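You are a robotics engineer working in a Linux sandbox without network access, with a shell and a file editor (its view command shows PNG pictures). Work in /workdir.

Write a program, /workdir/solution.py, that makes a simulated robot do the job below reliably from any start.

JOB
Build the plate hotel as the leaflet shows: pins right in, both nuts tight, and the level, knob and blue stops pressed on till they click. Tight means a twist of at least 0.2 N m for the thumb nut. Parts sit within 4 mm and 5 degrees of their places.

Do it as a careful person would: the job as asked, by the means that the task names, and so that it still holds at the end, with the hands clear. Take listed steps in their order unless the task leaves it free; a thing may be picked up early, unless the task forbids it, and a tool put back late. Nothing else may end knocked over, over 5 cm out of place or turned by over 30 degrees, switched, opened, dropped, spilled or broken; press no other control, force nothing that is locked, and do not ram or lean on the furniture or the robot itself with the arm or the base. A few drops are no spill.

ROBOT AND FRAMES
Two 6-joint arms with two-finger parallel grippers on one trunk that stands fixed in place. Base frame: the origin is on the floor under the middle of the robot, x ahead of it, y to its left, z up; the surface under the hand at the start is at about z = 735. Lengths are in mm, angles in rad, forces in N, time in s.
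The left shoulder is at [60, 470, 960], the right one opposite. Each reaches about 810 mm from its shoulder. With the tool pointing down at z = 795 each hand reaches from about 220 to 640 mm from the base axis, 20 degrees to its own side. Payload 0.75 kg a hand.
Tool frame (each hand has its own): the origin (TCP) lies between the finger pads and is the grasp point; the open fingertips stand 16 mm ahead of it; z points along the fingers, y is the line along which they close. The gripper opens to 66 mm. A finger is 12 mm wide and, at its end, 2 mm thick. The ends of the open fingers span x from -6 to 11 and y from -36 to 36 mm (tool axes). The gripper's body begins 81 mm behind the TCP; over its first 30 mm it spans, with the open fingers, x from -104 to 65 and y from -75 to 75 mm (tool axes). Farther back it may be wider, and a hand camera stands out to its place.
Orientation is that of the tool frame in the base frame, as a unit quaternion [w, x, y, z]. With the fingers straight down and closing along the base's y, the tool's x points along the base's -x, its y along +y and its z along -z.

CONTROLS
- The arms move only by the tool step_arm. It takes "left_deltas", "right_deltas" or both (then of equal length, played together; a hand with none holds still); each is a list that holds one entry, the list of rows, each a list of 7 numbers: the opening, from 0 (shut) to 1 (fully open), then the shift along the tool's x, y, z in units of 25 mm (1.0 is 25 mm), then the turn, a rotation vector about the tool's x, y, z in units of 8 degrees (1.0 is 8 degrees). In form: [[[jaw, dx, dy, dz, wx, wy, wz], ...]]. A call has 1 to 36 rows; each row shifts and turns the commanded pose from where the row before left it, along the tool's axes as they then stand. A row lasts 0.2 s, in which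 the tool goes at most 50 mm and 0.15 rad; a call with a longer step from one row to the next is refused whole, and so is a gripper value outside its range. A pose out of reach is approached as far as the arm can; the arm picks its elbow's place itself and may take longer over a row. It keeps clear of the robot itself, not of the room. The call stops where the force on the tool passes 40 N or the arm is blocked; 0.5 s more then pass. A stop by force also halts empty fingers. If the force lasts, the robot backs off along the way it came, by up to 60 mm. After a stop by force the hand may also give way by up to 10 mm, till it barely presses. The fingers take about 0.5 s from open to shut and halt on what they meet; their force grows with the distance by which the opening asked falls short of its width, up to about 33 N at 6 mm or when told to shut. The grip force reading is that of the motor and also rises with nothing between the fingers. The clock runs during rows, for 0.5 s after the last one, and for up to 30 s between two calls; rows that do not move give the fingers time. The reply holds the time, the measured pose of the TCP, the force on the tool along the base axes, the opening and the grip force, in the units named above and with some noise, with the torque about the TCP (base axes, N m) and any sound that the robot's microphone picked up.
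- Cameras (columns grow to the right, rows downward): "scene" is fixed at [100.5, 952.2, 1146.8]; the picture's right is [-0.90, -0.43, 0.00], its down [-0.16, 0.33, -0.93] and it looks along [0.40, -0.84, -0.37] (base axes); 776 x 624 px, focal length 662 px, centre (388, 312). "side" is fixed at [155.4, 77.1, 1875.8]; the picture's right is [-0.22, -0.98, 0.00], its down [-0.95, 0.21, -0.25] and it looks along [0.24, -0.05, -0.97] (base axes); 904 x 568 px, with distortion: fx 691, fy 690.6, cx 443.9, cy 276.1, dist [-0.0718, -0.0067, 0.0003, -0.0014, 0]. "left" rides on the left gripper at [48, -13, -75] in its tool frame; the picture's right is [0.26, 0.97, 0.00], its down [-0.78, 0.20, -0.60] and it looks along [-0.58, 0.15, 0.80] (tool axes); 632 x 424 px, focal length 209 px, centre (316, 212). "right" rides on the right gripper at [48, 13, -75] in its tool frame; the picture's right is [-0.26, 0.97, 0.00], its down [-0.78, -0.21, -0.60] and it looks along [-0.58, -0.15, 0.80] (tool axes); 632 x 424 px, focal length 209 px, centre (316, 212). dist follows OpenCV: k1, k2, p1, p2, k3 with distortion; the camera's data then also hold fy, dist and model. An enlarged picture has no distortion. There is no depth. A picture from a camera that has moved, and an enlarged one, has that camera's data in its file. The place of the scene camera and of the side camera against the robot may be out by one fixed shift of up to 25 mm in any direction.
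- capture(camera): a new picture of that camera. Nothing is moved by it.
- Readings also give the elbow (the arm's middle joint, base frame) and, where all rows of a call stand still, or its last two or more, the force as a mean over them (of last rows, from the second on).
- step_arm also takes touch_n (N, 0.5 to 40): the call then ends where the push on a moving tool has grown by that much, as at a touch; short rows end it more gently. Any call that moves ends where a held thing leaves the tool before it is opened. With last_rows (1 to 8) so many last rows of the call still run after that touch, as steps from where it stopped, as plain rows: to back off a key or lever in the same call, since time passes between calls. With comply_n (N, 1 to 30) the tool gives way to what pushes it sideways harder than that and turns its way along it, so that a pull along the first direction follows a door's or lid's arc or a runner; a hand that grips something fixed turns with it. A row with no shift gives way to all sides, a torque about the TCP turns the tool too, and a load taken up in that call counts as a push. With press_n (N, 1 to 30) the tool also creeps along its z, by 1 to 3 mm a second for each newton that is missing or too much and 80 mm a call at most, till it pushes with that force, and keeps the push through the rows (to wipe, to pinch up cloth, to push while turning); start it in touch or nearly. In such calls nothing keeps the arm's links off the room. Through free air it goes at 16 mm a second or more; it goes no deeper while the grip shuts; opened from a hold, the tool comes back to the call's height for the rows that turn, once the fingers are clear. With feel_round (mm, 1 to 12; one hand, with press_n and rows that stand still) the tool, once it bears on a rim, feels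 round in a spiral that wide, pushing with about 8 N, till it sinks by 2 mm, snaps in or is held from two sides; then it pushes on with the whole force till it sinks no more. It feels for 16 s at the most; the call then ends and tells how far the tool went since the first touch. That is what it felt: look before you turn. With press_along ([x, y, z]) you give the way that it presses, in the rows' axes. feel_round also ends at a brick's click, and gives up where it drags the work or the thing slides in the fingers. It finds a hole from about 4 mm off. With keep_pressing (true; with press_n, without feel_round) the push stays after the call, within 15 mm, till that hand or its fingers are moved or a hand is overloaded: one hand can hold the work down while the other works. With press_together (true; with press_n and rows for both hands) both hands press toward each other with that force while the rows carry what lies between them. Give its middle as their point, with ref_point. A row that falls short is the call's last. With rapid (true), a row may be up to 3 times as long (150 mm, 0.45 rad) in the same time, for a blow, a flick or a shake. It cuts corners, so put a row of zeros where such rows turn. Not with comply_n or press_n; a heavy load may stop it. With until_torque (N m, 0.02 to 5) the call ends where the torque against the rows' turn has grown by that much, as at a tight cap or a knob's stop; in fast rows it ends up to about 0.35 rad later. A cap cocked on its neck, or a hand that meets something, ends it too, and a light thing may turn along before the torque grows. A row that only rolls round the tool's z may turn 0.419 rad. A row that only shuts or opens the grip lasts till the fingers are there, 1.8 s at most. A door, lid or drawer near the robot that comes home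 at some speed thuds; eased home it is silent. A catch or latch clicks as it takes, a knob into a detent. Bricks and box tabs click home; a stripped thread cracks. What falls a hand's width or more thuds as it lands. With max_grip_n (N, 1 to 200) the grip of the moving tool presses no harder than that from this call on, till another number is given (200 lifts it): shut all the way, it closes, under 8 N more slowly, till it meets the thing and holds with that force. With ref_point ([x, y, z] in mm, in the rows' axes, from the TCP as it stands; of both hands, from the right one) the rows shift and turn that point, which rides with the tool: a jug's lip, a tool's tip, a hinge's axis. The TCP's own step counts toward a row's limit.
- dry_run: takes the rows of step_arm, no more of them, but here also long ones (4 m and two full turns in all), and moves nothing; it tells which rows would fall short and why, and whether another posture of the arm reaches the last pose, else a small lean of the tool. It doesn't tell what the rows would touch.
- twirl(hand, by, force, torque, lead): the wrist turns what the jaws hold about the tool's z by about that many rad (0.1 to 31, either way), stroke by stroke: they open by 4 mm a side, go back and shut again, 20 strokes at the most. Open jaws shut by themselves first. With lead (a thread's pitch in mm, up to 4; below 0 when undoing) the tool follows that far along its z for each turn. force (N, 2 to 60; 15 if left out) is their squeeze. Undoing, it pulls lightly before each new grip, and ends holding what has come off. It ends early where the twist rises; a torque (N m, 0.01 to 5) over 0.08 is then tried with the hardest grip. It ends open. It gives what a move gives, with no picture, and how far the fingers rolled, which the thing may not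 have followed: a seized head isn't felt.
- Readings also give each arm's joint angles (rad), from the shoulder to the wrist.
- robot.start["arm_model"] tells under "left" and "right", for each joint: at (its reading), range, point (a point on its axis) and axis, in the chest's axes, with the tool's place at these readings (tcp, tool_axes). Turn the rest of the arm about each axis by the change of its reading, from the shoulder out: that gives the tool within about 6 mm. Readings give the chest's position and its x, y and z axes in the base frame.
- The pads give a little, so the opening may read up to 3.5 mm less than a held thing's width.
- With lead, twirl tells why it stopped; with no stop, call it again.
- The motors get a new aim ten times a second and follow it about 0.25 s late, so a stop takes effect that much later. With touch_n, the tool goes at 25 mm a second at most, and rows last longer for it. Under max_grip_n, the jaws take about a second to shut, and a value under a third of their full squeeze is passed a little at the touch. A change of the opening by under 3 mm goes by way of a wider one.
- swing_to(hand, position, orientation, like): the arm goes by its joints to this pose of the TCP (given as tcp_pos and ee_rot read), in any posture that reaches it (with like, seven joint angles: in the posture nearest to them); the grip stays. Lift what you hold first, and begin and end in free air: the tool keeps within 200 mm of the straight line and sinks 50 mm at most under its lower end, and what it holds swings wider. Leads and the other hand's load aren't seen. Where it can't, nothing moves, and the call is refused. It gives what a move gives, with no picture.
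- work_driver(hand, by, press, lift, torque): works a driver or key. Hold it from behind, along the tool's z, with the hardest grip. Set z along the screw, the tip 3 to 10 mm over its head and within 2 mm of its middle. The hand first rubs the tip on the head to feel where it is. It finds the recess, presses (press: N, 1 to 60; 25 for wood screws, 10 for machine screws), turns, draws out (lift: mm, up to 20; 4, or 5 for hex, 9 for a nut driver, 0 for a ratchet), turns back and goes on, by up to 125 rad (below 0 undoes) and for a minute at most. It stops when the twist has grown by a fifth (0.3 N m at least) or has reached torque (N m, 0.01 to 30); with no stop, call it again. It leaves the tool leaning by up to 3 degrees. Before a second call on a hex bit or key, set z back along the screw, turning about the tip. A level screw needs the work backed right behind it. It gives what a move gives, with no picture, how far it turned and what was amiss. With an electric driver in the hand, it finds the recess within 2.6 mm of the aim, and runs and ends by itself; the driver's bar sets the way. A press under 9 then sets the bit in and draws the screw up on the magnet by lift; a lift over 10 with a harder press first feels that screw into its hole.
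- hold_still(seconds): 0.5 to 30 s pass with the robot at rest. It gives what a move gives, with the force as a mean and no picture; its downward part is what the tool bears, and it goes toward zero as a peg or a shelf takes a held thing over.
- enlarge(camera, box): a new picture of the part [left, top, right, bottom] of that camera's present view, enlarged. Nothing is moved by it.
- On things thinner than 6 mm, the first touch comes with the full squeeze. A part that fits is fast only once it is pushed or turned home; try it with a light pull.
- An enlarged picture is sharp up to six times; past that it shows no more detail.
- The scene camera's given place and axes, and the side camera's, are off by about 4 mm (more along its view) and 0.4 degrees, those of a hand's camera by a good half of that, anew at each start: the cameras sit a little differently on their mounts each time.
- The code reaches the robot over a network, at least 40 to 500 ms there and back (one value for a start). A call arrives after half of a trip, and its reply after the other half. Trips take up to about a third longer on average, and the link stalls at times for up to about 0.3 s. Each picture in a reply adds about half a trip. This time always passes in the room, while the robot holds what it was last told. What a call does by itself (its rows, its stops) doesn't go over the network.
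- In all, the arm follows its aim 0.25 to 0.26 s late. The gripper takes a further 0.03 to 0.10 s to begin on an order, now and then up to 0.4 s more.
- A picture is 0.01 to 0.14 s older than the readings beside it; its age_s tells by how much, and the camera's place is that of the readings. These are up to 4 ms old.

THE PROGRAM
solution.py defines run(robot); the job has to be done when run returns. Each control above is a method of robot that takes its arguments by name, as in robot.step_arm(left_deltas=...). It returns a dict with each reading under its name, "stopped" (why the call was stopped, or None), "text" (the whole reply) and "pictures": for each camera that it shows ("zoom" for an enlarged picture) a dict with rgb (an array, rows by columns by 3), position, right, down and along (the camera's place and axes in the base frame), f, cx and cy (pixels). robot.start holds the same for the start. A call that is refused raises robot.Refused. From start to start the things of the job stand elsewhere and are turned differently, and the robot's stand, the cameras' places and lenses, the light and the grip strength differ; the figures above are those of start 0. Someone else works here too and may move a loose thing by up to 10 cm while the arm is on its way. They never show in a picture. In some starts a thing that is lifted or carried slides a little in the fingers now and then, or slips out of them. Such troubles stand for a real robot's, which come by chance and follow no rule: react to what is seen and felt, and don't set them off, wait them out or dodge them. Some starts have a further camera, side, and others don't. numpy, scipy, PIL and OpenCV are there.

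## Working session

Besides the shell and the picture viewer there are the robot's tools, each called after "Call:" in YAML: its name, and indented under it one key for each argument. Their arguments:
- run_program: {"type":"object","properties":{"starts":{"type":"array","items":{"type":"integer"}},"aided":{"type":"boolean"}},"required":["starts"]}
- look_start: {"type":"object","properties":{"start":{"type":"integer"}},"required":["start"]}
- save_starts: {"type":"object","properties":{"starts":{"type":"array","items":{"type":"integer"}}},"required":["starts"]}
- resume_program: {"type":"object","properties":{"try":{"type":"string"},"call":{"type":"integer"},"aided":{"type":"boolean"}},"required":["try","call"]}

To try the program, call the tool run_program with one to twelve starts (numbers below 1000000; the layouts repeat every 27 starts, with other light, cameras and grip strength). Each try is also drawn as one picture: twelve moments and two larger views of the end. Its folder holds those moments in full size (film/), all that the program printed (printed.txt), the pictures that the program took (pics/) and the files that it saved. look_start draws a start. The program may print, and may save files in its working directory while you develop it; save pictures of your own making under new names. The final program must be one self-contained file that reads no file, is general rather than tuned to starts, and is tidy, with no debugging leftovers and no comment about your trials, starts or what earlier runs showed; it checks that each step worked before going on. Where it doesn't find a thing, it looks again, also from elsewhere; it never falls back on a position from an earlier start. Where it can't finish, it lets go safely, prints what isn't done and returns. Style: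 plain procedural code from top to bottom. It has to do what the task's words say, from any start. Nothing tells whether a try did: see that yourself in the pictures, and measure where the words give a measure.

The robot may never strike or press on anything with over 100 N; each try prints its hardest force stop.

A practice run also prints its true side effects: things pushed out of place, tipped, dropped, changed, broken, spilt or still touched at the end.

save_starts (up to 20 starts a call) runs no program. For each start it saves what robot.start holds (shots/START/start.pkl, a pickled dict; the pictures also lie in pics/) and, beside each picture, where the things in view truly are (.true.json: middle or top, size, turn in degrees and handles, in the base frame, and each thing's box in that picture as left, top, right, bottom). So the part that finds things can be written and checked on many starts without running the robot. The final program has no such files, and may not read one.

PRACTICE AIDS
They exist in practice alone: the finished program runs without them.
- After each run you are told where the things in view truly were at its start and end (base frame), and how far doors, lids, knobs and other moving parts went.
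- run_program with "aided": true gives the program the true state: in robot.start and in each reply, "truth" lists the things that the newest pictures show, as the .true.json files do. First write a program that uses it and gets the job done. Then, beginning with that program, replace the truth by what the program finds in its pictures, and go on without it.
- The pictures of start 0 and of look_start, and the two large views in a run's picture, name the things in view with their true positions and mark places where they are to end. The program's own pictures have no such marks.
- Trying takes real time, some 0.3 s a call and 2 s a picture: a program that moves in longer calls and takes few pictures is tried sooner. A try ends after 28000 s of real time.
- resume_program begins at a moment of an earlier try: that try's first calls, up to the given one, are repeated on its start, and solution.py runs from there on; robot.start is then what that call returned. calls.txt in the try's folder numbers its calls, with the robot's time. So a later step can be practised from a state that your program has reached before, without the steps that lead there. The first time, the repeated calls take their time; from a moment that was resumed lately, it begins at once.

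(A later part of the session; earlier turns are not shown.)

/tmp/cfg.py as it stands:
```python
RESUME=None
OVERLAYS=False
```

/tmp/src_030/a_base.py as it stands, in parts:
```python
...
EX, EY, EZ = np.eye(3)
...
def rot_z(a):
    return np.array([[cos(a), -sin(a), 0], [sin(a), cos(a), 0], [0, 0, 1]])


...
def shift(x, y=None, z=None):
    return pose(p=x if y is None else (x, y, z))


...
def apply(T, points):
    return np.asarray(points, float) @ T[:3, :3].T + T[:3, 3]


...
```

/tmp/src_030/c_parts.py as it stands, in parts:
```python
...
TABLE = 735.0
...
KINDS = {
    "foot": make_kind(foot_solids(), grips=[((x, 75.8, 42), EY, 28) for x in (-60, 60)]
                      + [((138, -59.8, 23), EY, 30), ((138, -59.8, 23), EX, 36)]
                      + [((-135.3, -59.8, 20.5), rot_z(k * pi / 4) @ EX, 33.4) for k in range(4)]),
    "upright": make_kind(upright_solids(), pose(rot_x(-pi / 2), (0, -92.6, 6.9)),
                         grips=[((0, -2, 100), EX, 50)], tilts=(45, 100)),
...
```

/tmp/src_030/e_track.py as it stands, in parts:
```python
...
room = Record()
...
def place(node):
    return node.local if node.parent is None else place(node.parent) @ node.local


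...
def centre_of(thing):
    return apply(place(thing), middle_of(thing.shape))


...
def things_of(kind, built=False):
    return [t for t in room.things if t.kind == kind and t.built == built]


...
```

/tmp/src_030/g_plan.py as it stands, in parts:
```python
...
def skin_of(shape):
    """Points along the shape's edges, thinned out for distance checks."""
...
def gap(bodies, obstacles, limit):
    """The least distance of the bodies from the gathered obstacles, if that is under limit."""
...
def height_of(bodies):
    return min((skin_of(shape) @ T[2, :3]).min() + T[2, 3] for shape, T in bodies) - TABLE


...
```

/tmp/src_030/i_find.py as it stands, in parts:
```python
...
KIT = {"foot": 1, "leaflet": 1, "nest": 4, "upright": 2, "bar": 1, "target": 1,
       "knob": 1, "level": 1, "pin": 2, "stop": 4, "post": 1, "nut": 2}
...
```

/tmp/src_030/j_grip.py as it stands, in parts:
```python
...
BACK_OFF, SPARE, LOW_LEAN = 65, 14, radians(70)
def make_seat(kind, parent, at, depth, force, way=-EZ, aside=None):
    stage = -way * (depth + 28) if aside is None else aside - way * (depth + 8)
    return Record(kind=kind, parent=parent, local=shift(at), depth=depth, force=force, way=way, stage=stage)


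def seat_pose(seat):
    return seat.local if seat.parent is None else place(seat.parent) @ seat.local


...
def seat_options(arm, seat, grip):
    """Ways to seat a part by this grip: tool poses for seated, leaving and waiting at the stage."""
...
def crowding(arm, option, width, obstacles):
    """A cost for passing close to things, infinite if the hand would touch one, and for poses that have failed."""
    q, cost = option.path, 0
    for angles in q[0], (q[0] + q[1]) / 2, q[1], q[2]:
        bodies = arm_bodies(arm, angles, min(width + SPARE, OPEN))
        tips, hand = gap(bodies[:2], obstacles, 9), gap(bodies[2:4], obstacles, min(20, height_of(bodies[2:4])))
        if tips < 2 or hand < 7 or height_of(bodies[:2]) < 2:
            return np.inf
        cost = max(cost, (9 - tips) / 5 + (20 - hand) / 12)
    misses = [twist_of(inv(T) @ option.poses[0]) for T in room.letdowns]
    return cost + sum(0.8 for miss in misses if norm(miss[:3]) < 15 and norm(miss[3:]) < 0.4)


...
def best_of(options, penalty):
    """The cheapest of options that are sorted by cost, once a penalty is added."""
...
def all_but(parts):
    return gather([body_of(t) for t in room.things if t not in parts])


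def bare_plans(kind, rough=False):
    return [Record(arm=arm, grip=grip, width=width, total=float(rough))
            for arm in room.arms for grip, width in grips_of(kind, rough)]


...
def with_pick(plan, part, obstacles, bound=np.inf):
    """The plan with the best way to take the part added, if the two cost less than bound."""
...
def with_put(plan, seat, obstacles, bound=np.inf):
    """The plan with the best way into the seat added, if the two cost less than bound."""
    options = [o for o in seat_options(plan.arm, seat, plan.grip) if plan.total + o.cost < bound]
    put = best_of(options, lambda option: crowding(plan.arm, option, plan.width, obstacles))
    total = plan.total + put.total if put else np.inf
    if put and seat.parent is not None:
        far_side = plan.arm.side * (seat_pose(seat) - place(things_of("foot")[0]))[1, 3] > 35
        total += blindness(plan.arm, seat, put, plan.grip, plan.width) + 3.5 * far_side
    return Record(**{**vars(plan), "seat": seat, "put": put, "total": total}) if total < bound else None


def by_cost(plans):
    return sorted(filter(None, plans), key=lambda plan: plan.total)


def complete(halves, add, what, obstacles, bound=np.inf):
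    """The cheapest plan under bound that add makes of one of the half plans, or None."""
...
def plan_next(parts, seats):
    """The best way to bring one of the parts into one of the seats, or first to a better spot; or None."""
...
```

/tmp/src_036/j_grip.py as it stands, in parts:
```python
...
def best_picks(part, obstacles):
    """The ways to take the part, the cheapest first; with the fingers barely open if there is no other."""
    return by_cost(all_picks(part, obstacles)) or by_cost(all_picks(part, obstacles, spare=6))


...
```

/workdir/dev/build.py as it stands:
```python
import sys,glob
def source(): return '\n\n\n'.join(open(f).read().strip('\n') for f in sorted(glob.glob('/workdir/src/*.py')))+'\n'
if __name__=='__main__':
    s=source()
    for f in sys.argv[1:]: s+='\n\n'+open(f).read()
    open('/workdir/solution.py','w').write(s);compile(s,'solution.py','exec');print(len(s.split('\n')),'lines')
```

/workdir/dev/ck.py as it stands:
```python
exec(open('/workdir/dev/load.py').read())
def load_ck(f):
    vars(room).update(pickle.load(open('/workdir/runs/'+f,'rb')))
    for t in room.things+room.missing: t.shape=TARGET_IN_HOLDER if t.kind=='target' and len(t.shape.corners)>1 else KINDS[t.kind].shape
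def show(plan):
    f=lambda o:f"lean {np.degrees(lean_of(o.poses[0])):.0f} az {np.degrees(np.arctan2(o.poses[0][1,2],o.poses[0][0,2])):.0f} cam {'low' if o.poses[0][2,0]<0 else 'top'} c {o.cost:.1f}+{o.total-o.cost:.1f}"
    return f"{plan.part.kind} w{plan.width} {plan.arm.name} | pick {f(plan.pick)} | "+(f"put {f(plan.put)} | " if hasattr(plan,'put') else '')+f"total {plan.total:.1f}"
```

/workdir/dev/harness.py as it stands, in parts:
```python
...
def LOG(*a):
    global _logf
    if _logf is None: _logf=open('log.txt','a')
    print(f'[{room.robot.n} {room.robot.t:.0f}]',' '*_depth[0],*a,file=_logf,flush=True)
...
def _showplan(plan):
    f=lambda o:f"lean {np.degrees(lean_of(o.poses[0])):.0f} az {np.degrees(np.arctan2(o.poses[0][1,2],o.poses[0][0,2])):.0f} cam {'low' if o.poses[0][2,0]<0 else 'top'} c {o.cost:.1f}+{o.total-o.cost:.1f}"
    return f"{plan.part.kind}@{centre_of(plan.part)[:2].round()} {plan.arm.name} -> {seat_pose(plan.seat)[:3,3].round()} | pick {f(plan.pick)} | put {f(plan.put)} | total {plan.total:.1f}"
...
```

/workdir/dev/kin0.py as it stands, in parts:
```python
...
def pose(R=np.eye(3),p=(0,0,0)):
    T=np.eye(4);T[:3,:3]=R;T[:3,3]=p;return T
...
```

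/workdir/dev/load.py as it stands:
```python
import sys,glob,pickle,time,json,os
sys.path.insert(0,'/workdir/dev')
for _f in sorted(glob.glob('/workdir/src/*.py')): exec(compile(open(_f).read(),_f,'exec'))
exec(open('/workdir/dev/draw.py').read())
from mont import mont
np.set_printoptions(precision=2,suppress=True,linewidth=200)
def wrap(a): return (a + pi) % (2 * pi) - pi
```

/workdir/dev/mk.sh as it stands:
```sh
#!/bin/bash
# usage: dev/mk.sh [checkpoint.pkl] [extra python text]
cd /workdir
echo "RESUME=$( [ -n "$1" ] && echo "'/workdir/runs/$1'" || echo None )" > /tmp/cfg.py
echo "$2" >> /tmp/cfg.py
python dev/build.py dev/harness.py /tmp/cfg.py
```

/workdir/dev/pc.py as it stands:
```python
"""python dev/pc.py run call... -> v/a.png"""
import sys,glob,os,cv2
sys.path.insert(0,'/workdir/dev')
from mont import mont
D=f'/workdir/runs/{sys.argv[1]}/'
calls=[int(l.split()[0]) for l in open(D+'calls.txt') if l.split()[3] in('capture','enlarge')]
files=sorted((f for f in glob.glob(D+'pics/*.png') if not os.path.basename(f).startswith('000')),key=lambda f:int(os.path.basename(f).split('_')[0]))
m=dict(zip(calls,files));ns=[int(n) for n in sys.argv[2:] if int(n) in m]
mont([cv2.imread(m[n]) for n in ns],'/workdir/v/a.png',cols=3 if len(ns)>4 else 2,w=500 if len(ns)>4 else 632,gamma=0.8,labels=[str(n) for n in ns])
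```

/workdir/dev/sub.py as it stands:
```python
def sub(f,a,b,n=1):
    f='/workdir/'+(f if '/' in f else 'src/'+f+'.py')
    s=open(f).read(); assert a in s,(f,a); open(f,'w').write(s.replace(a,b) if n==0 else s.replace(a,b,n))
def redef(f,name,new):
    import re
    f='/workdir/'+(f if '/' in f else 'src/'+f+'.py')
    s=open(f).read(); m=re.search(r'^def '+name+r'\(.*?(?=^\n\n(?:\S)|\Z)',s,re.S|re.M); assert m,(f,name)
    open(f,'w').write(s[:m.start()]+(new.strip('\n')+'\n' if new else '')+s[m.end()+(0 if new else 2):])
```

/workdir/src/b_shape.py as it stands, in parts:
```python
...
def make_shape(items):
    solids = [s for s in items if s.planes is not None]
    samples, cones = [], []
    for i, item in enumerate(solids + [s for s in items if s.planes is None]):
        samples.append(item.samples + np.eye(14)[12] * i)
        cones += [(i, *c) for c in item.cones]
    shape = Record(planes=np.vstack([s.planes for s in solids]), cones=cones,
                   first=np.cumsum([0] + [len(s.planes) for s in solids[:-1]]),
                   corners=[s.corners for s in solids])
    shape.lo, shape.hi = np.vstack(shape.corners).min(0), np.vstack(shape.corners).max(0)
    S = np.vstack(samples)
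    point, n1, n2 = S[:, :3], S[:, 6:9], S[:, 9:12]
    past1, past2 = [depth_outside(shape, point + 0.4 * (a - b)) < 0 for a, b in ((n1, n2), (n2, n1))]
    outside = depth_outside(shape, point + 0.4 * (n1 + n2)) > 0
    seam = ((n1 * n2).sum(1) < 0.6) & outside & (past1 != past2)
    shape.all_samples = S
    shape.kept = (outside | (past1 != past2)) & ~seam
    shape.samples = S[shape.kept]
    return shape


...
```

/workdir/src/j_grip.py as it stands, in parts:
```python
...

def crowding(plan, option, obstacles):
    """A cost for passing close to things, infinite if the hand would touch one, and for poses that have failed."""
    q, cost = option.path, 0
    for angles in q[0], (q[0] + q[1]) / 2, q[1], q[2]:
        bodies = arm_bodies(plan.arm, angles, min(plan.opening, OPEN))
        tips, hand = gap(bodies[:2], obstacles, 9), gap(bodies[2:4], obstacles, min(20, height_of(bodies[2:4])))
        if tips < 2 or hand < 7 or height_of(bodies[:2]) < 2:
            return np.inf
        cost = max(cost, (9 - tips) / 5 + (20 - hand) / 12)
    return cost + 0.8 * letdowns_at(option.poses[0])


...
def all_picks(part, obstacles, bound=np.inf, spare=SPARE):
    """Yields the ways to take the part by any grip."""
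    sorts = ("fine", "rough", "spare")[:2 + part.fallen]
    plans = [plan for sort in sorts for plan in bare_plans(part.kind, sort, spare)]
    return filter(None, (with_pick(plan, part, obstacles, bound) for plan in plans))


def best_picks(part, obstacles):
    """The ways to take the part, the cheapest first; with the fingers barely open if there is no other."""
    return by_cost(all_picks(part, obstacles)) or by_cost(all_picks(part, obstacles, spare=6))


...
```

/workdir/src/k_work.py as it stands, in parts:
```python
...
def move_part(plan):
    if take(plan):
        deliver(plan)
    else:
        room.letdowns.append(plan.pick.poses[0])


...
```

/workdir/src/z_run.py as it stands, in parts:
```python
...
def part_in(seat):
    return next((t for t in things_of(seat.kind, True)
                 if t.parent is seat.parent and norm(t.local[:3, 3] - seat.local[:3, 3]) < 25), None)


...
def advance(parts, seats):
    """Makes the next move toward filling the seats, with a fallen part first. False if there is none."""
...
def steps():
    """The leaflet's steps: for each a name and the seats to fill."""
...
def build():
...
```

View /workdir/runs/053_start154/film.png

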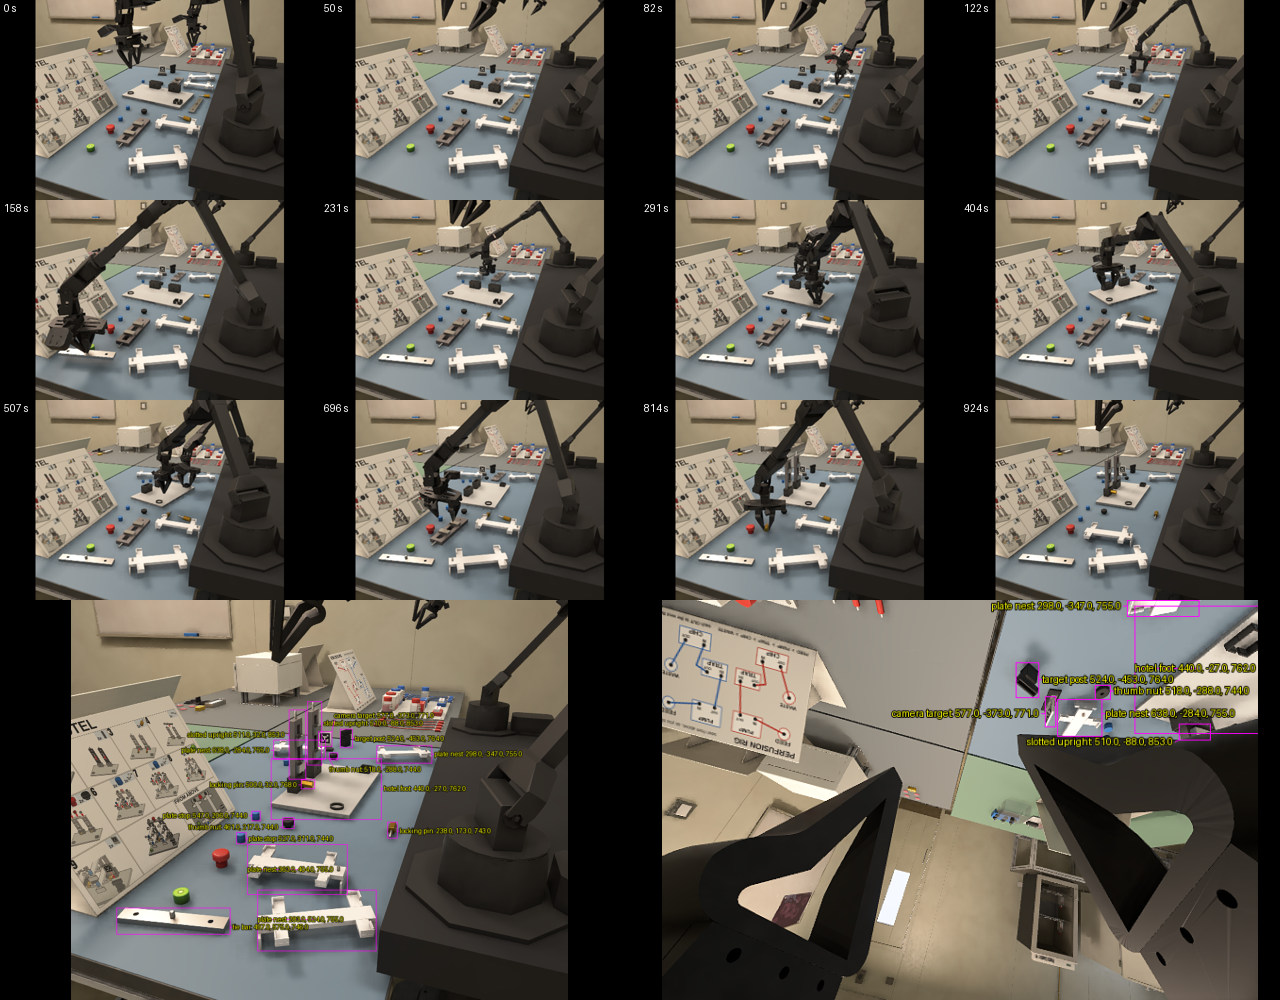

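```bash
cd /workdir; ls runs/053_start154; ls runs/053_start154/pics | grep png | tail -70 | tr '\n' ' '; echo; awk '$1>380{printf "%s:%s:%s ", $1,$2,substr($4,1,1)}' runs/053_start154/calls.txt; cat dev/mont.py
```

```text
calls.txt
film
film.png
pics
printed.txt
solution.py
445_zoom.png 446_zoom.png 448_left.png 449_zoom.png 452_left.png 453_zoom.png 460_left.png 461_zoom.png 463_left.png 464_zoom.png 466_left.png 467_zoom.png 471_left.png 472_zoom.png 476_left.png 477_zoom.png 481_left.png 482_zoom.png 485_right.png 486_zoom.png 493_right.png 494_zoom.png 496_right.png 497_zoom.png 499_right.png 500_zoom.png 506_right.png 508_zoom.png 512_right.png 513_zoom.png 516_right.png 517_zoom.png 520_left.png 521_zoom.png 526_left.png 527_zoom.png 529_left.png 530_zoom.png 538_left.png 539_zoom.png 541_left.png 542_zoom.png 547_left.png 548_zoom.png 551_left.png 552_zoom.png 554_left.png 555_zoom.png 561_left.png 562_zoom.png 567_left.png 568_zoom.png 571_left.png 572_zoom.png 574_left.png 575_zoom.png 580_left.png 581_zoom.png 583_left.png 584_zoom.png 590_left.png 591_zoom.png 593_left.png 594_zoom.png 600_left.png 601_zoom.png 603_left.png 604_zoom.png 612_left.png 613_zoom.png 
381:640.6:s 382:643.0:s 383:644.4:s 384:646.7:s 385:646.9:c 386:647.2:e 387:652.0:s 388:658.7:s 389:658.9:c 390:659.1:e 391:661.4:s 392:662.8:s 393:664.4:s 394:666.5:s 395:666.7:c 396:667.0:e 397:670.5:s 398:672.9:s 399:676.8:s 400:677.0:e 401:677.3:e 402:687.3:s 403:687.5:c 404:687.8:e 405:696.3:s 406:696.5:c 407:696.9:e 408:699.1:s 409:700.5:s 410:701.6:s 411:702.7:s 412:704.3:s 413:707.0:s 414:707.3:c 415:707.6:e 416:714.5:s 417:714.7:c 418:715.0:e 419:716.9:s 420:717.1:c 421:717.4:e 422:719.0:s 423:720.1:s 424:722.4:s 425:722.6:c 426:722.9:e 427:726.5:s 428:728.6:s 429:729.7:s 430:729.9:c 431:730.2:e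 432:732.0:s 433:734.4:s 434:734.6:c 435:734.9:e 436:741.5:s 437:744.8:s 438:745.0:c 439:745.3:e 440:747.5:s 441:748.8:s 442:749.9:s 443:751.1:s 444:752.7:s 445:754.9:s 446:755.1:c 447:755.4:e 448:762.5:s 449:762.7:c 450:763.0:e 451:765.1:s 452:765.3:c 453:765.7:e 454:767.3:s 455:768.5:s 456:769.6:s 457:770.7:s 458:772.9:s 459:773.1:c 460:773.4:e 461:776.9:s 462:779.0:s 463:780.2:s 464:780.4:c 465:780.7:e 466:782.2:s 467:784.6:s 468:784.8:c 469:785.1:e 470:791.9:s 471:795.9:s 472:796.1:c 473:796.4:e 474:798.7:s 475:800.0:s 476:801.5:s 477:803.6:s 478:803.8:c 479:804.1:e 480:807.3:s 481:807.5:c 482:807.8:e 483:809.7:s 484:810.9:s 485:813.0:s 486:814.1:s 487:815.2:s 488:817.5:s 489:817.7:c 490:818.1:e 491:824.9:s 492:825.1:c 493:825.5:e 494:827.5:s 495:828.9:s 496:830.0:s 497:832.1:s 498:832.3:c 499:832.6:e 500:842.4:s 501:845.1:s 502:845.4:c 503:845.7:e 504:847.7:s 505:847.9:c 506:848.2:e 507:849.7:s 508:850.8:s 509:851.9:s 510:853.1:s 511:855.4:s 512:855.6:c 513:855.9:e 514:858.9:s 515:861.0:s 516:862.1:s 517:862.3:c 518:862.7:e 519:864.2:s 520:866.5:s 521:866.7:c 522:867.0:e 523:873.2:s 524:873.4:c 525:873.7:e 526:876.0:s 527:877.3:s 528:878.4:s 529:880.5:s 530:880.7:c 531:881.0:e 532:885.7:s 533:885.9:c 534:886.3:e 535:887.6:s 536:888.5:s 537:889.6:s 538:890.7:s 539:893.0:s 540:893.3:c 541:893.6:e 542:897.7:s 543:897.9:c 544:898.2:e 545:900.4:s 546:901.7:s 547:902.9:s 548:905.0:s 549:905.2:c 550:905.5:e 551:907.8:s 552:908.0:c 553:908.4:e 554:910.3:s 555:911.4:s 556:912.5:s 557:914.7:s 558:915.8:s 559:916.9:s 560:919.2:s 561:919.4:c 562:919.8:e 563:923.5:s import numpy as np,cv2
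def mont(ims,name,cols=3,w=632,gamma=1.0,labels=None):
    T=[]
    for k,im in enumerate(ims):
        if gamma!=1: im=(255*(im/255.)**gamma).astype(np.uint8)
        h=int(im.shape[0]*w/im.shape[1]);im=cv2.resize(np.ascontiguousarray(im),(w,h),interpolation=cv2.INTER_AREA)
        if labels: cv2.putText(im,str(labels[k]),(4,16),0,0.5,(255,255,0),1)
        T.append(im)
    h=max(t.shape[0] for t in T);W=np.zeros((h*((len(T)+cols-1)//cols),w*cols,3),np.uint8)
    for k,t in enumerate(T): W[(k//cols)*h:(k//cols)*h+t.shape[0],(k%cols)*w:(k%cols+1)*w]=t
    cv2.imwrite(name,W[...,::-1])
```

```bash
cd /workdir; sed -i 's/cv2.imread(m\[n\])/cv2.imread(m[n])[...,::-1]/' dev/pc.py; python dev/pc.py 053_start154 524 530 533 540 543 549 552 561 562
```

```text
(no output)
```

View /workdir/v/a.png

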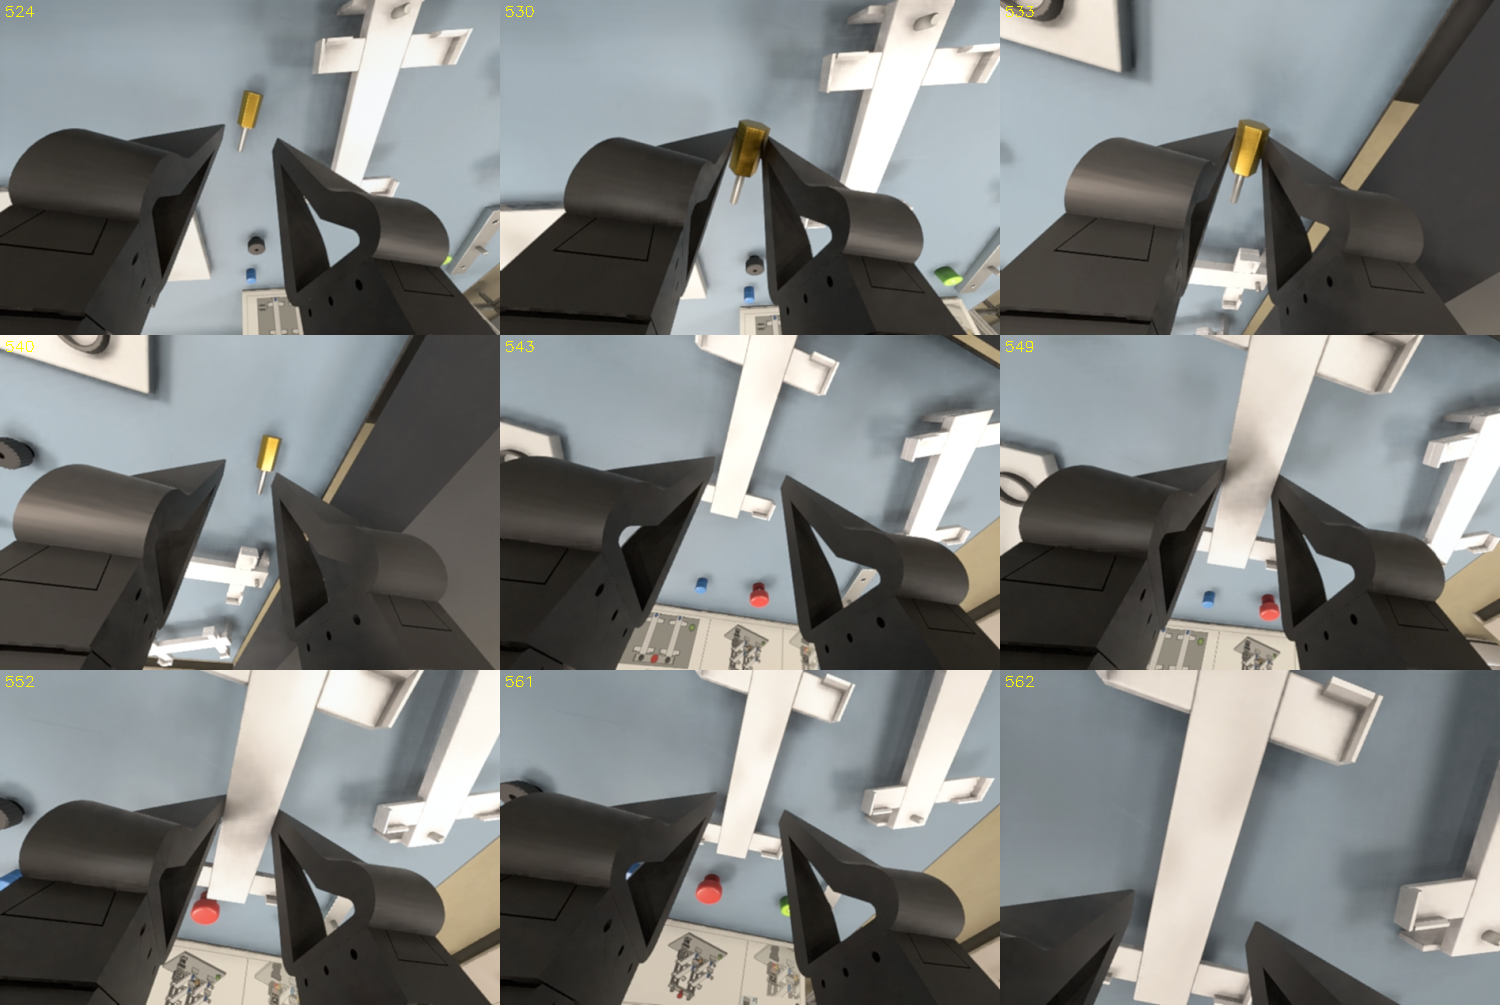

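```bash
cd /workdir; cat > /tmp/t3.py <<'E'
exec(open('/workdir/dev/ck.py').read())
import json
ims=[]
for n in ('scene','side'):
    j=json.load(open(f'/workdir/start0/pics/000_{n}.json'));im=cv2.imread(f'/workdir/start0/pics/000_{n}.png')
    im=(255*(im/255.)**0.5).astype(np.uint8)
    R=np.array([j['right'],j['down'],j['along']]);p=np.array(j['position'])
    K=np.array([[j['f'],0,j['cx']],[0,j.get('fy',j['f']),j['cy']],[0,0,1.]])
    for (x,z),c in (((170,835),(0,0,255)),((150,800),(0,255,0)),((170,735),(255,0,0))):
        P=np.array([[x,y,z] for y in range(-690,691,30)],float)
        uv=cv2.projectPoints((P-p)@R.T,np.zeros(3),np.zeros(3),K,np.array(j.get('dist',[0]*5),float))[0][:,0]
        for u in uv:
            if np.abs(u).max()<3000: cv2.circle(im,(int(u[0]),int(u[1])),2,c,-1)
    ims.append(im[:568])
cv2.imwrite('/workdir/v/a.png',np.hstack(ims))
E
python /tmp/t3.py; grep -n "PLAN pin" runs/052_start146/log.txt | cut -c1-170
```

```text
331:[302 560]  PLAN pin@[359. 185.] left -> [380. 228. 743.] | pick lean 8 az -32 cam low c 0.0+0.0 | put lean 7 az 49 cam low c 0.0+0.0 | total 0.1 0.3s
356:[324 595]  PLAN pin@[382. 227.] left -> [493.  29. 769.] | pick lean 37 az 49 cam top c 0.4+0.1 | put lean 38 az 2 cam top c 0.1+0.9 | total 1.7 0.1s
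393:[354 638]  PLAN pin@[ 542. -303.] right -> [ 499. -293.  743.] | pick lean 0 az -170 cam low c 0.0+0.0 | put lean 0 az -11 cam top c 0.0+0.0 | total 0.0 0.1s
419:[376 677]  PLAN pin@[ 499. -293.] right -> [498. -91. 769.] | pick lean 38 az 63 cam top c 0.4+0.1 | put lean 38 az 2 cam top c 0.1+0.9 | total 1.9 0.0s
```

View /workdir/v/a.png

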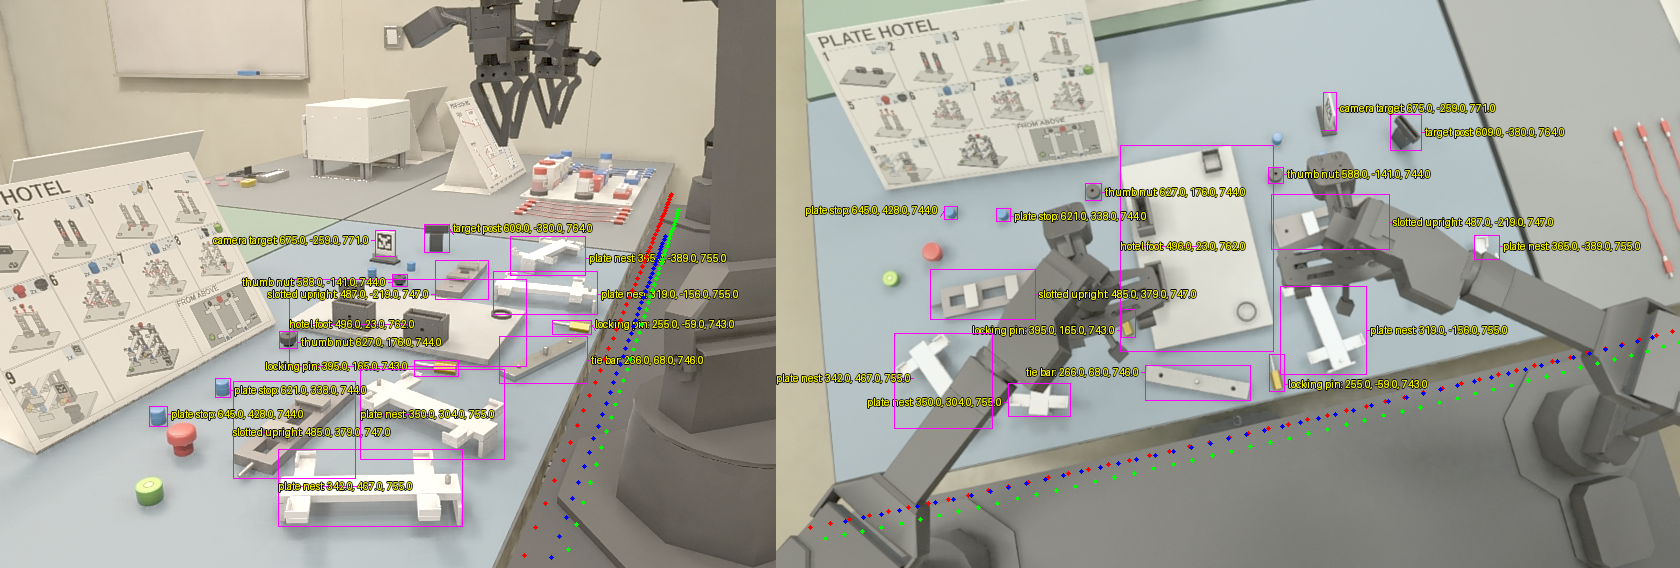

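```bash
cd /workdir; cat > /tmp/t4.py <<'E'
exec(open('/workdir/dev/ck.py').read())
import time
load_ck('052_start146/ck_354.pkl')
foot=things_of('foot')[0];pin=things_of('pin')[0]
seats=[s for s in [make_seat("pin", foot, (x, 61.8, 34), 29, 8, EY) for x in (-60, 60)] if not part_in(s)]
print(room.bench)
for x in (205,215,225,238,245,255,265):
  for yaw in (4,):
    T=pose(rot_z(radians(yaw)),(x,173,TABLE+8));pin.local=T
    t=time.time();p=plan_next([pin],seats)
    print(x,yaw,len(best_picks(pin,all_but([pin]))),p and show(p),p and seat_pose(p.seat)[:3,3].round(),round(time.time()-t,1))
E
python /tmp/t4.py; python - <<'E'
import re,glob,numpy as np
X=[]
for f in glob.glob('/workdir/runs/0[45]*/log.txt'):
    for l in open(f):
        m=re.search(r'PLAN (ASIDE )?(\w+)@\[(.*?)\] \w+ -> \[(.*?)\]',l)
        if m:
            p=[float(v) for v in m.group(4).split()]
            if p[2]<744: X.append((p[0],m.group(2)))
print(len(X),sorted(x for x in X if x[0]<290))
E
```

```text
(array([ 230.14, -542.07]), array([854.19, 493.43]))
205 4 0 None None 0.2
215 4 0 None None 0.1
225 4 0 None None 0.1
238 4 0 None None 0.1
245 4 0 None None 0.1
255 4 20 pin w18.4 right | pick lean 38 az 94 cam top c 0.4+0.7 | put lean 38 az 2 cam top c 0.1+0.9 | total 2.4 [498. -91. 769.] 0.1
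265 4 28 pin w18.4 right | pick lean 38 az 94 cam top c 0.4+0.1 | put lean 38 az 2 cam top c 0.1+0.9 | total 1.7 [498. -91. 769.] 0.1
381 [(233.0, 'post'), (240.0, 'upright'), (241.0, 'bar'), (243.0, 'pin'), (243.0, 'post'), (250.0, 'bar'), (256.0, 'bar'), (262.0, 'bar'), (264.0, 'upright'), (266.0, 'pin'), (267.0, 'nest'), (268.0, 'pin'), (268.0, 'pin'), (271.0, 'pin'), (272.0, 'pin'), (273.0, 'pin'), (275.0, 'bar'), (275.0, 'nut'), (278.0, 'nest'), (283.0, 'bar'), (287.0, 'nest'), (288.0, 'pin')]
```

```bash
cd /workdir; cat > /tmp/e.py <<'E'
exec(open('/workdir/dev/sub.py').read())
sub('j_grip','''def crowding(plan, option, obstacles):
    """A cost for passing close to things, infinite if the hand would touch one, and for poses that have failed."""''',
'''def crowding(plan, option, obstacles, least=7):
    """A cost for poses that have failed and for passing close to things; infinite if the hand comes within least."""''')
sub('j_grip','if tips < 2 or hand < 7 or','if tips < 2 or hand < least or')
sub('j_grip','''    """The plan with the best way into the seat added, if the two cost less than bound."""
    options = [o for o in seat_options(plan.arm, seat, plan.grip) if plan.total + o.cost < bound]
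    put = best_of(options, lambda option: crowding(plan, option, obstacles))''','''    """The plan with the best way into the seat added, if the two cost less than bound.

    On the table the hand keeps more room, so that it can take the part again even if that shifts.
    """
    options = [o for o in seat_options(plan.arm, seat, plan.grip) if plan.total + o.cost < bound]
    put = best_of(options, lambda option: crowding(plan, option, obstacles, 16 if seat.parent is None else 7))''')
sub('j_grip','[:2 + part.fallen]','[:2 + (part.fallen or spare < SPARE)]')
sub('j_grip','"""The ways to take the part, the cheapest first; with the fingers barely open if there is no other."""','"""The ways to take the part, the cheapest first; if need be with the fingers barely open or by a spare grip."""')
sub('b_shape','''    shape.all_samples = S
    shape.kept = (outside | (past1 != past2)) & ~seam
    shape.samples = S[shape.kept]
''','''    shape.all_samples, shape.samples = S, S[(outside | (past1 != past2)) & ~seam]
''')
E
python /tmp/e.py; python /tmp/t4.py; sed -n '/^def crowding/,/^def seen_near/p' src/j_grip.py
```

```text
(array([ 230.14, -542.07]), array([854.19, 493.43]))
205 4 42 pin w59 left | pick lean 15 az -176 cam low c 0.2+0.1 | put lean 15 az -179 cam low c 0.0+0.0 | total 1.3 [273. 196. 743.] 0.6
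215 4 54 pin w59 left | pick lean 15 az -176 cam low c 0.2+0.0 | put lean 15 az -178 cam low c 0.0+0.0 | total 1.2 [284.  74. 743.] 0.6
225 4 60 pin w59 left | pick lean 15 az -176 cam low c 0.2+0.0 | put lean 15 az 175 cam low c 0.0+0.0 | total 1.2 [285. 192. 743.] 0.6
238 4 66 pin w59 left | pick lean 15 az -176 cam top c 0.1+0.0 | put lean 15 az 172 cam top c 0.0+0.0 | total 1.1 [285. 180. 743.] 0.6
245 4 72 pin w59 left | pick lean 15 az -176 cam top c 0.1+0.0 | put lean 15 az -165 cam top c 0.0+0.0 | total 1.2 [246.  39. 743.] 0.6
255 4 20 pin w18.4 right | pick lean 38 az 94 cam top c 0.4+0.7 | put lean 38 az 2 cam top c 0.1+0.9 | total 2.4 [498. -91. 769.] 0.1
265 4 28 pin w18.4 right | pick lean 38 az 94 cam top c 0.4+0.1 | put lean 38 az 2 cam top c 0.1+0.9 | total 1.7 [498. -91. 769.] 0.1
def crowding(plan, option, obstacles, least=7):
    """A cost for poses that have failed and for passing close to things; infinite if the hand comes within least."""
    q, cost = option.path, 0
    for angles in q[0], (q[0] + q[1]) / 2, q[1], q[2]:
        bodies = arm_bodies(plan.arm, angles, min(plan.opening, OPEN))
        tips, hand = gap(bodies[:2], obstacles, 9), gap(bodies[2:4], obstacles, min(20, height_of(bodies[2:4])))
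        if tips < 2 or hand < least or height_of(bodies[:2]) < 2:
            return np.inf
        cost = max(cost, (9 - tips) / 5 + (20 - hand) / 12)
    return cost + 0.8 * letdowns_at(option.poses[0])


def seen_near(arm, shape, T, point, blockers):
```

```bash
cd /workdir; cat > /tmp/e.py <<'E'
exec(open('/workdir/dev/sub.py').read())
sub('j_grip','''        tips, hand = gap(bodies[:2], obstacles, 9), gap(bodies[2:4], obstacles, min(20, height_of(bodies[2:4])))
        if tips < 2 or hand < least or height_of(bodies[:2]) < 2:
            return np.inf
        cost = max(cost, (9 - tips) / 5 + (20 - hand) / 12)
''','''        tips, hand, height = gap(bodies[:2], obstacles, 9), gap(bodies[2:4], obstacles, 20), height_of(bodies[2:4])
        if tips < 2 or hand < least or height < 7 or height_of(bodies[:2]) < 2:
            return np.inf
        cost = max(cost, (9 - tips) / 5 + (20 - min(hand, height)) / 12)
''')
E
python /tmp/e.py; python /tmp/t4.py | cut -c1-150; cat > /tmp/x.py <<'E'
UPTO=2;OVERLAYS=False
def EXPERIMENT():
    pin=max(things_of('pin'),key=lambda t:centre_of(t)[1]);obs=all_but([pin])
    picks=by_cost(with_pick(p,pin,obs) for p in bare_plans('pin','spare',6))
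    spot=make_seat('pin',None,(0,0,0),0,0);spot.local=spot.home=pose(rot_z(0.07),(232,165,TABLE))@KINDS['pin'].rest
    plan=complete(picks,with_put,spot,obs);LOG('PLAN',plan and _showplan(plan))
    move_part(plan);LOG('pin at',centre_of(pin))
    build()
E
bash dev/mk.sh "051_start134/ck_96.pkl" "$(cat /tmp/x.py)"; cat > /tmp/t5.py <<'E'
exec(open('/workdir/dev/ck.py').read())
load_ck('051_start134/ck_96.pkl')
pin=max(things_of('pin'),key=lambda t:centre_of(t)[1]);obs=all_but([pin])
picks=by_cost(with_pick(p,pin,obs) for p in bare_plans('pin','spare',6))
spot=make_seat('pin',None,(0,0,0),0,0);spot.local=spot.home=pose(rot_z(0.07),(232,165,TABLE))@KINDS['pin'].rest
plan=complete(picks,with_put,spot,obs);print(plan and show(plan),gap([(pin.shape,spot.local)],obs,30))
E
python /tmp/t5.py
```

```text
(array([ 230.14, -542.07]), array([854.19, 493.43]))
205 4 42 pin w59 left | pick lean 15 az -176 cam low c 0.2+0.1 | put lean 15 az -179 cam low c 0.0+0.0 | total 1.3 [273. 196. 743.] 0.7
215 4 54 pin w59 left | pick lean 15 az -176 cam low c 0.2+0.0 | put lean 15 az -178 cam low c 0.0+0.0 | total 1.2 [284.  74. 743.] 0.6
225 4 60 pin w59 left | pick lean 15 az -176 cam low c 0.2+0.0 | put lean 15 az 175 cam low c 0.0+0.0 | total 1.2 [285. 192. 743.] 0.6
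238 4 66 pin w59 left | pick lean 15 az -176 cam top c 0.1+0.0 | put lean 15 az 172 cam top c 0.0+0.0 | total 1.1 [285. 180. 743.] 0.6
245 4 72 pin w59 left | pick lean 15 az -176 cam top c 0.1+0.0 | put lean 15 az -165 cam top c 0.0+0.0 | total 1.2 [246.  39. 743.] 0.6
255 4 20 pin w18.4 right | pick lean 38 az 94 cam top c 0.4+0.7 | put lean 38 az 2 cam top c 0.1+0.9 | total 2.4 [498. -91. 769.] 0.1
265 4 28 pin w18.4 right | pick lean 38 az 94 cam top c 0.4+0.1 | put lean 38 az 2 cam top c 0.1+0.9 | total 1.7 [498. -91. 769.] 0.1
2757 lines
None 16.108756822749108
```

```bash
cd /workdir; cat >> /tmp/t5.py <<'E'
print(len(picks))
for x,y,a in itertools.product((225,238),(150,165,175),(0.07,pi)):
    spot.local=spot.home=pose(rot_z(a),(x,y,TABLE))@KINDS['pin'].rest
    plan=complete(picks,with_put,spot,obs);print(x,y,a,plan and show(plan),gap([(pin.shape,spot.local)],obs,30))
E
python /tmp/t5.py
```

```text
None 16.108756822749108
156
225 150 0.07 pin w59 left | pick lean 15 az 94 cam low c 0.6+1.3 | put lean 15 az -176 cam low c 0.0+0.7 | total 3.6 21.19295856902498
225 150 3.141592653589793 None -3.9617583438585555
225 165 0.07 None 16.64333875587456
225 165 3.141592653589793 None 7.234199754658604
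225 175 0.07 None 14.737225798716278
225 175 3.141592653589793 pin w59 left | pick lean 15 az -86 cam low c 0.6+1.2 | put lean 15 az 180 cam low c 0.0+0.5 | total 3.4 16.152472211570753
238 150 0.07 pin w59 left | pick lean 15 az 94 cam top c 0.2+1.4 | put lean 15 az -176 cam top c 0.0+0.1 | total 2.7 19.35727359877842
238 150 3.141592653589793 None -3.951482611110187
238 165 0.07 None 15.70906841518373
238 165 3.141592653589793 None 6.152472211570725
238 175 0.07 None 13.149335699041142
238 175 3.141592653589793 pin w59 left | pick lean 15 az -86 cam top c 0.7+1.4 | put lean 15 az 180 cam top c 0.0+0.4 | total 3.4 16.102811875847664
```

```bash
cd /workdir; sed -i 's/(232,165,TABLE)/(232,150,TABLE)/' /tmp/x.py; bash dev/mk.sh "051_start134/ck_96.pkl" "$(cat /tmp/x.py)"
```

```text
2757 lines
```

Call:
resume_program:
  try: "051_start134"
  call: 96

```text
start 134: the program ran to its end; ended at 417 s after 172 calls; force stops 0; side effects: none; picture: runs/054_start134/film.png
truly, at the start (base frame, mm): hotel foot middle [405.0, 20.0, 762.0], turned -90.0 degrees; slotted upright middle [433.0, 352.0, 747.0], turned -5.0 degrees; locking pin middle [258.0, 156.0, 743.0], turned -85.0 degrees; plate nest middle [289.0, 268.0, 755.0], turned -94.0 degrees; plate nest middle [296.0, 433.0, 755.0], turned 158.0 degrees; slotted upright middle [442.0, -284.0, 747.0], turned 179.0 degrees; locking pin middle [236.0, -138.0, 743.0], turned -91.0 degrees; plate nest middle [294.0, -223.0, 755.0], turned -89.0 degrees; plate nest middle [314.0, -417.0, 755.0], turned 151.0 degrees; tie bar middle [240.0, 29.0, 746.0], turned -80.0 degrees; target post middle [649.0, -223.0, 764.0], turned -104.0 degrees; camera target middle [519.0, -337.0, 771.0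], turned -15.0 degrees; thumb nut middle [545.0, 262.0, 744.0], turned 74.0 degrees; plate stop middle [555.0, 185.0, 744.0], turned -5.0 degrees; plate stop middle [517.0, 322.0, 744.0], turned -92.0 degrees; thumb nut middle [578.0, -97.0, 744.0], turned -138.0 degrees
truly, at the end (base frame, mm): hotel foot middle [405.0, 20.0, 762.0], turned -90.0 degrees; slotted upright middle [475.0, 80.0, 853.0], turned -90.0 degrees; locking pin middle [465.0, 80.0, 768.0], turned -90.0 degrees; plate nest middle [289.0, 268.0, 755.0], turned -94.0 degrees; plate nest middle [296.0, 433.0, 755.0], turned 158.0 degrees; slotted upright middle [475.0, -40.0, 853.0], turned -90.0 degrees; locking pin middle [465.0, -40.0, 768.0], turned -90.0 degrees; plate nest middle [294.0, -223.0, 755.0], turned -89.0 degrees; plate nest middle [314.0, -417.0, 755.0], turned 151.0 degrees; tie bar middle [240.0, 29.0, 746.0], turned -80.0 degrees; target post middle [649.0, -223.0, 764.0], turned -104.0 degrees; camera target middle [519.0, -337.0, 771.0], turned -15.0 degrees; thumb nut middle [545.0, 262.0, 744.0], turned 74.0 degrees; plate stop middle [555.0, 185.0, 744.0], turned -5.0 degrees; plate stop middle [517.0, 322.0, 744.0], turned -92.0 degrees; thumb nut middle [578.0, -97.0, 744.0], turned -138.0 degrees
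The plate hotel is built.
calls 268 t 416 built 4
```

```bash
cd /workdir; grep -E "PLAN|TAKE|pin at|set_jaw|False|reply" runs/054_start134/log.txt | cut -c1-175; grep -A3 "PLAN pin@\[ 20" runs/054_start134/log.txt | cut -c1-150
```

```text
[96 0]  PLAN pin@[261. 155.] left -> [231. 165. 743.] | pick lean 23 az 94 cam low c 0.9+1.3 | put lean 22 az -176 cam low c 0.0+0.4 | total 3.7
[103 190]     set_jaw None w 57.9 
[106 192]   TAKE True
[116 211]     set_jaw None w 63.2 
[119 214]  pin at [231.03 162.92 742.98]
[119 214]  PLAN ASIDE pin@[231. 163.] left -> [477. 274. 743.] | pick lean 15 az -176 cam low c 0.2+0.6 | put lean 15 az -82 cam low c 0.0+0.0 | total 1.8
[125 222]     set_jaw None w 58.1 
[128 224]   TAKE True
[137 238]     set_jaw None w 63.1 
[140 240]  PLAN pin@[478. 273.] left -> [478. 469. 743.] | pick lean 0 az 98 cam low c 0.0+0.0 | put lean 0 az -45 cam low c 0.0+0.0 | total 0.0 0.3s
[148 252]     set_jaw None w 17.3 
[151 254]   TAKE True
[160 266]     set_jaw None w 30.0 
[163 268]  PLAN pin@[481. 468.] left -> [470.  77. 769.] | pick lean 37 az -133 cam top c 0.3+0.1 | put lean 38 az -1 cam top c 0.1+0.9 | total 1.6 0.1s
[170 277]     set_jaw None w 16.9 
[173 279]   TAKE True
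[202 316]     set_jaw None w 30.1 
[205 319]  PLAN pin@[ 208. -138.] right -> [ 509. -175.  743.] | pick lean 15 az 178 cam low c 0.1+0.9 | put lean 15 az 59 cam low c 0.0+0.0 | total 1.0 0.2s
[212 334]    GRASP False
[212 334]   TAKE False
[212 334]  PLAN pin@[ 237. -139.] right -> [ 614. -423.  743.] | pick lean 8 az 178 cam low c 0.0+1.9 | put lean 7 az -136 cam low c 0.0+0.0 | total 2.0 0.2s
[219 344]     set_jaw None w 17.1 
[222 347]   TAKE True
[231 367]     set_jaw None w 30.0 
[234 369]  PLAN pin@[ 615. -423.] right -> [468. -43. 769.] | pick lean 37 az 44 cam top c 0.4+0.1 | put lean 38 az -1 cam top c 0.1+0.9 | total 1.6 0.0s
[242 380]     set_jaw None w 17.3 
[245 382]   TAKE True
[265 414]     set_jaw None w 29.9 
[205 319]  PLAN pin@[ 208. -138.] right -> [ 509. -175.  743.] | pick lean 15 az 178 cam low c 0.1+0.9 | put lean 15 az 59 cam low c 0.0+0.0 | total 1
[206 324]      follow l  19 miss [ 1.5 -1.2  0.1] 
[207 329]      follow r  21 miss [1.  0.4 5.9] 
[209 329]     see pin True moved [-0.9 -0.6 -1.6] 0.2 n 108 0.66/88/9 0.66/89/8 0.66/87/7
```

```bash
cd /workdir; cat > dev/t_dead.py <<'E'
exec(open('/workdir/dev/ck.py').read())
import re,glob,time,sys,collections
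rs=np.random.RandomState(int(sys.argv[1]));C=[]
for f in glob.glob('/workdir/runs/05[12]_*/log.txt')+glob.glob('/workdir/runs/04[567]_*/log.txt'):
    for l in open(f):
        m=re.search(r'CHECKPOINT (\d+) (\w+)',l)
        if m and m.group(2) in KIT: C.append((f.split('/')[-2],m.group(1),m.group(2)))
moves=[]
def move_part(p): moves.append(p)
t0=time.time();N=collections.Counter()
while time.time()-t0<float(sys.argv[2]):
    run,n,kind=C[rs.randint(len(C))]
    load_ck(f'{run}/ck_{n}.pkl')
    for t in room.things:
        for k,v in dict(seat=None,home=None,fallen=False).items(): vars(t).setdefault(k,v)
    parts=things_of(kind)
    if not parts or any(p.fallen or p.parent is not None for p in parts): continue
    try:
        seats=next([s for s in ss if not part_in(s)] for _,ss in steps() if any(not part_in(s) for s in ss))
    except Exception: continue
    if seats[0].kind!=kind: continue
    part=parts[rs.randint(len(parts))];T0=part.local;obs=all_but([part]);c=centre_of(part)
    for _ in range(50):
        a,d=rs.uniform(0,2*pi),rs.uniform(40,100)
        T=shift(c+(d*cos(a),d*sin(a),0))@pose(rot_z(rs.uniform(-.5,.5)))@shift(-c)@T0
        if gap([(part.shape,T)],obs,10)>=10 and apply(T,skin_of(part.shape))[:,0].min()>room.bench[0][0]: break
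    else: continue
    part.local=T;moves.clear();t=time.time()
    ok=advance([part],seats);N[kind]+=1
    if not ok or moves[0].part is not part: print('DEAD' if not ok else 'clear',run,n,kind,c[:2].round(),'->',centre_of(part)[:2].round(),'foot',place(things_of('foot')[0])[:2,3].round(),'picks',len(best_picks(part,obs)),round(time.time()-t,1),flush=True)
print(sum(N.values()),dict(N))
E
(python dev/t_dead.py 1 240 > /tmp/d1.txt 2>&1 &) ; python dev/t_dead.py 2 240 > /tmp/d2.txt 2>&1; sleep 8; cat /tmp/d1.txt /tmp/d2.txt | cut -c1-200
```

```text
clear 047_start129 129 pin [244. -75.] -> [ 225. -161.] foot [403.  20.] picks 0 1.0
DEAD 051_start141 383 nut [607. -86.] -> [530. -42.] foot [400.  16.] picks 0 0.9
clear 052_start144 235 nut [607. 122.] -> [678.  87.] foot [457. -30.] picks 0 0.6
DEAD 046_start118 467 nut [602. -91.] -> [649. -14.] foot [401. -31.] picks 0 0.4
clear 045_start116 241 nut [615.  86.] -> [579. 119.] foot [456. -29.] picks 0 1.2
DEAD 052_start143 369 nut [615.  85.] -> [585.  35.] foot [456. -29.] picks 0 0.6
DEAD 045_start114 397 nut [611. -87.] -> [696. -47.] foot [404.  15.] picks 0 0.4
DEAD 046_start120 335 nut [618. 107.] -> [626.  25.] foot [456. -33.] picks 0 0.5
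DEAD 047_start128 482 nut [ 711. -167.] -> [ 739. -135.] foot [443. -28.] picks 0 0.4
243 {'pin': 90, 'knob': 30, 'nut': 41, 'upright': 49, 'bar': 33}
DEAD 047_start129 376 nut [562.  85.] -> [553.  46.] foot [403.  20.] picks 0 0.8
clear 047_start128 482 nut [ 711. -167.] -> [ 782. -190.] foot [443. -28.] picks 0 0.6
DEAD 045_start114 397 nut [611. -87.] -> [584.  -1.] foot [404.  15.] picks 0 0.6
DEAD 047_start130 281 nut [606.  65.] -> [620. -24.] foot [444. -34.] picks 0 0.4
DEAD 046_start119 556 nut [620. 124.] -> [662.  40.] foot [437. -38.] picks 0 0.4
DEAD 047_start129 376 nut [562.  85.] -> [582.  47.] foot [403.  20.] picks 0 0.7
DEAD 047_start129 252 nut [562.  85.] -> [609.  15.] foot [403.  20.] picks 0 0.5
DEAD 052_start145 510 nut [599. -92.] -> [611. -12.] foot [402. -33.] picks 0 0.4
DEAD 047_start129 376 nut [562.  85.] -> [534.  55.] foot [403.  20.] picks 0 1.0
240 {'pin': 86, 'bar': 28, 'upright': 62, 'nut': 45, 'knob': 19}
```

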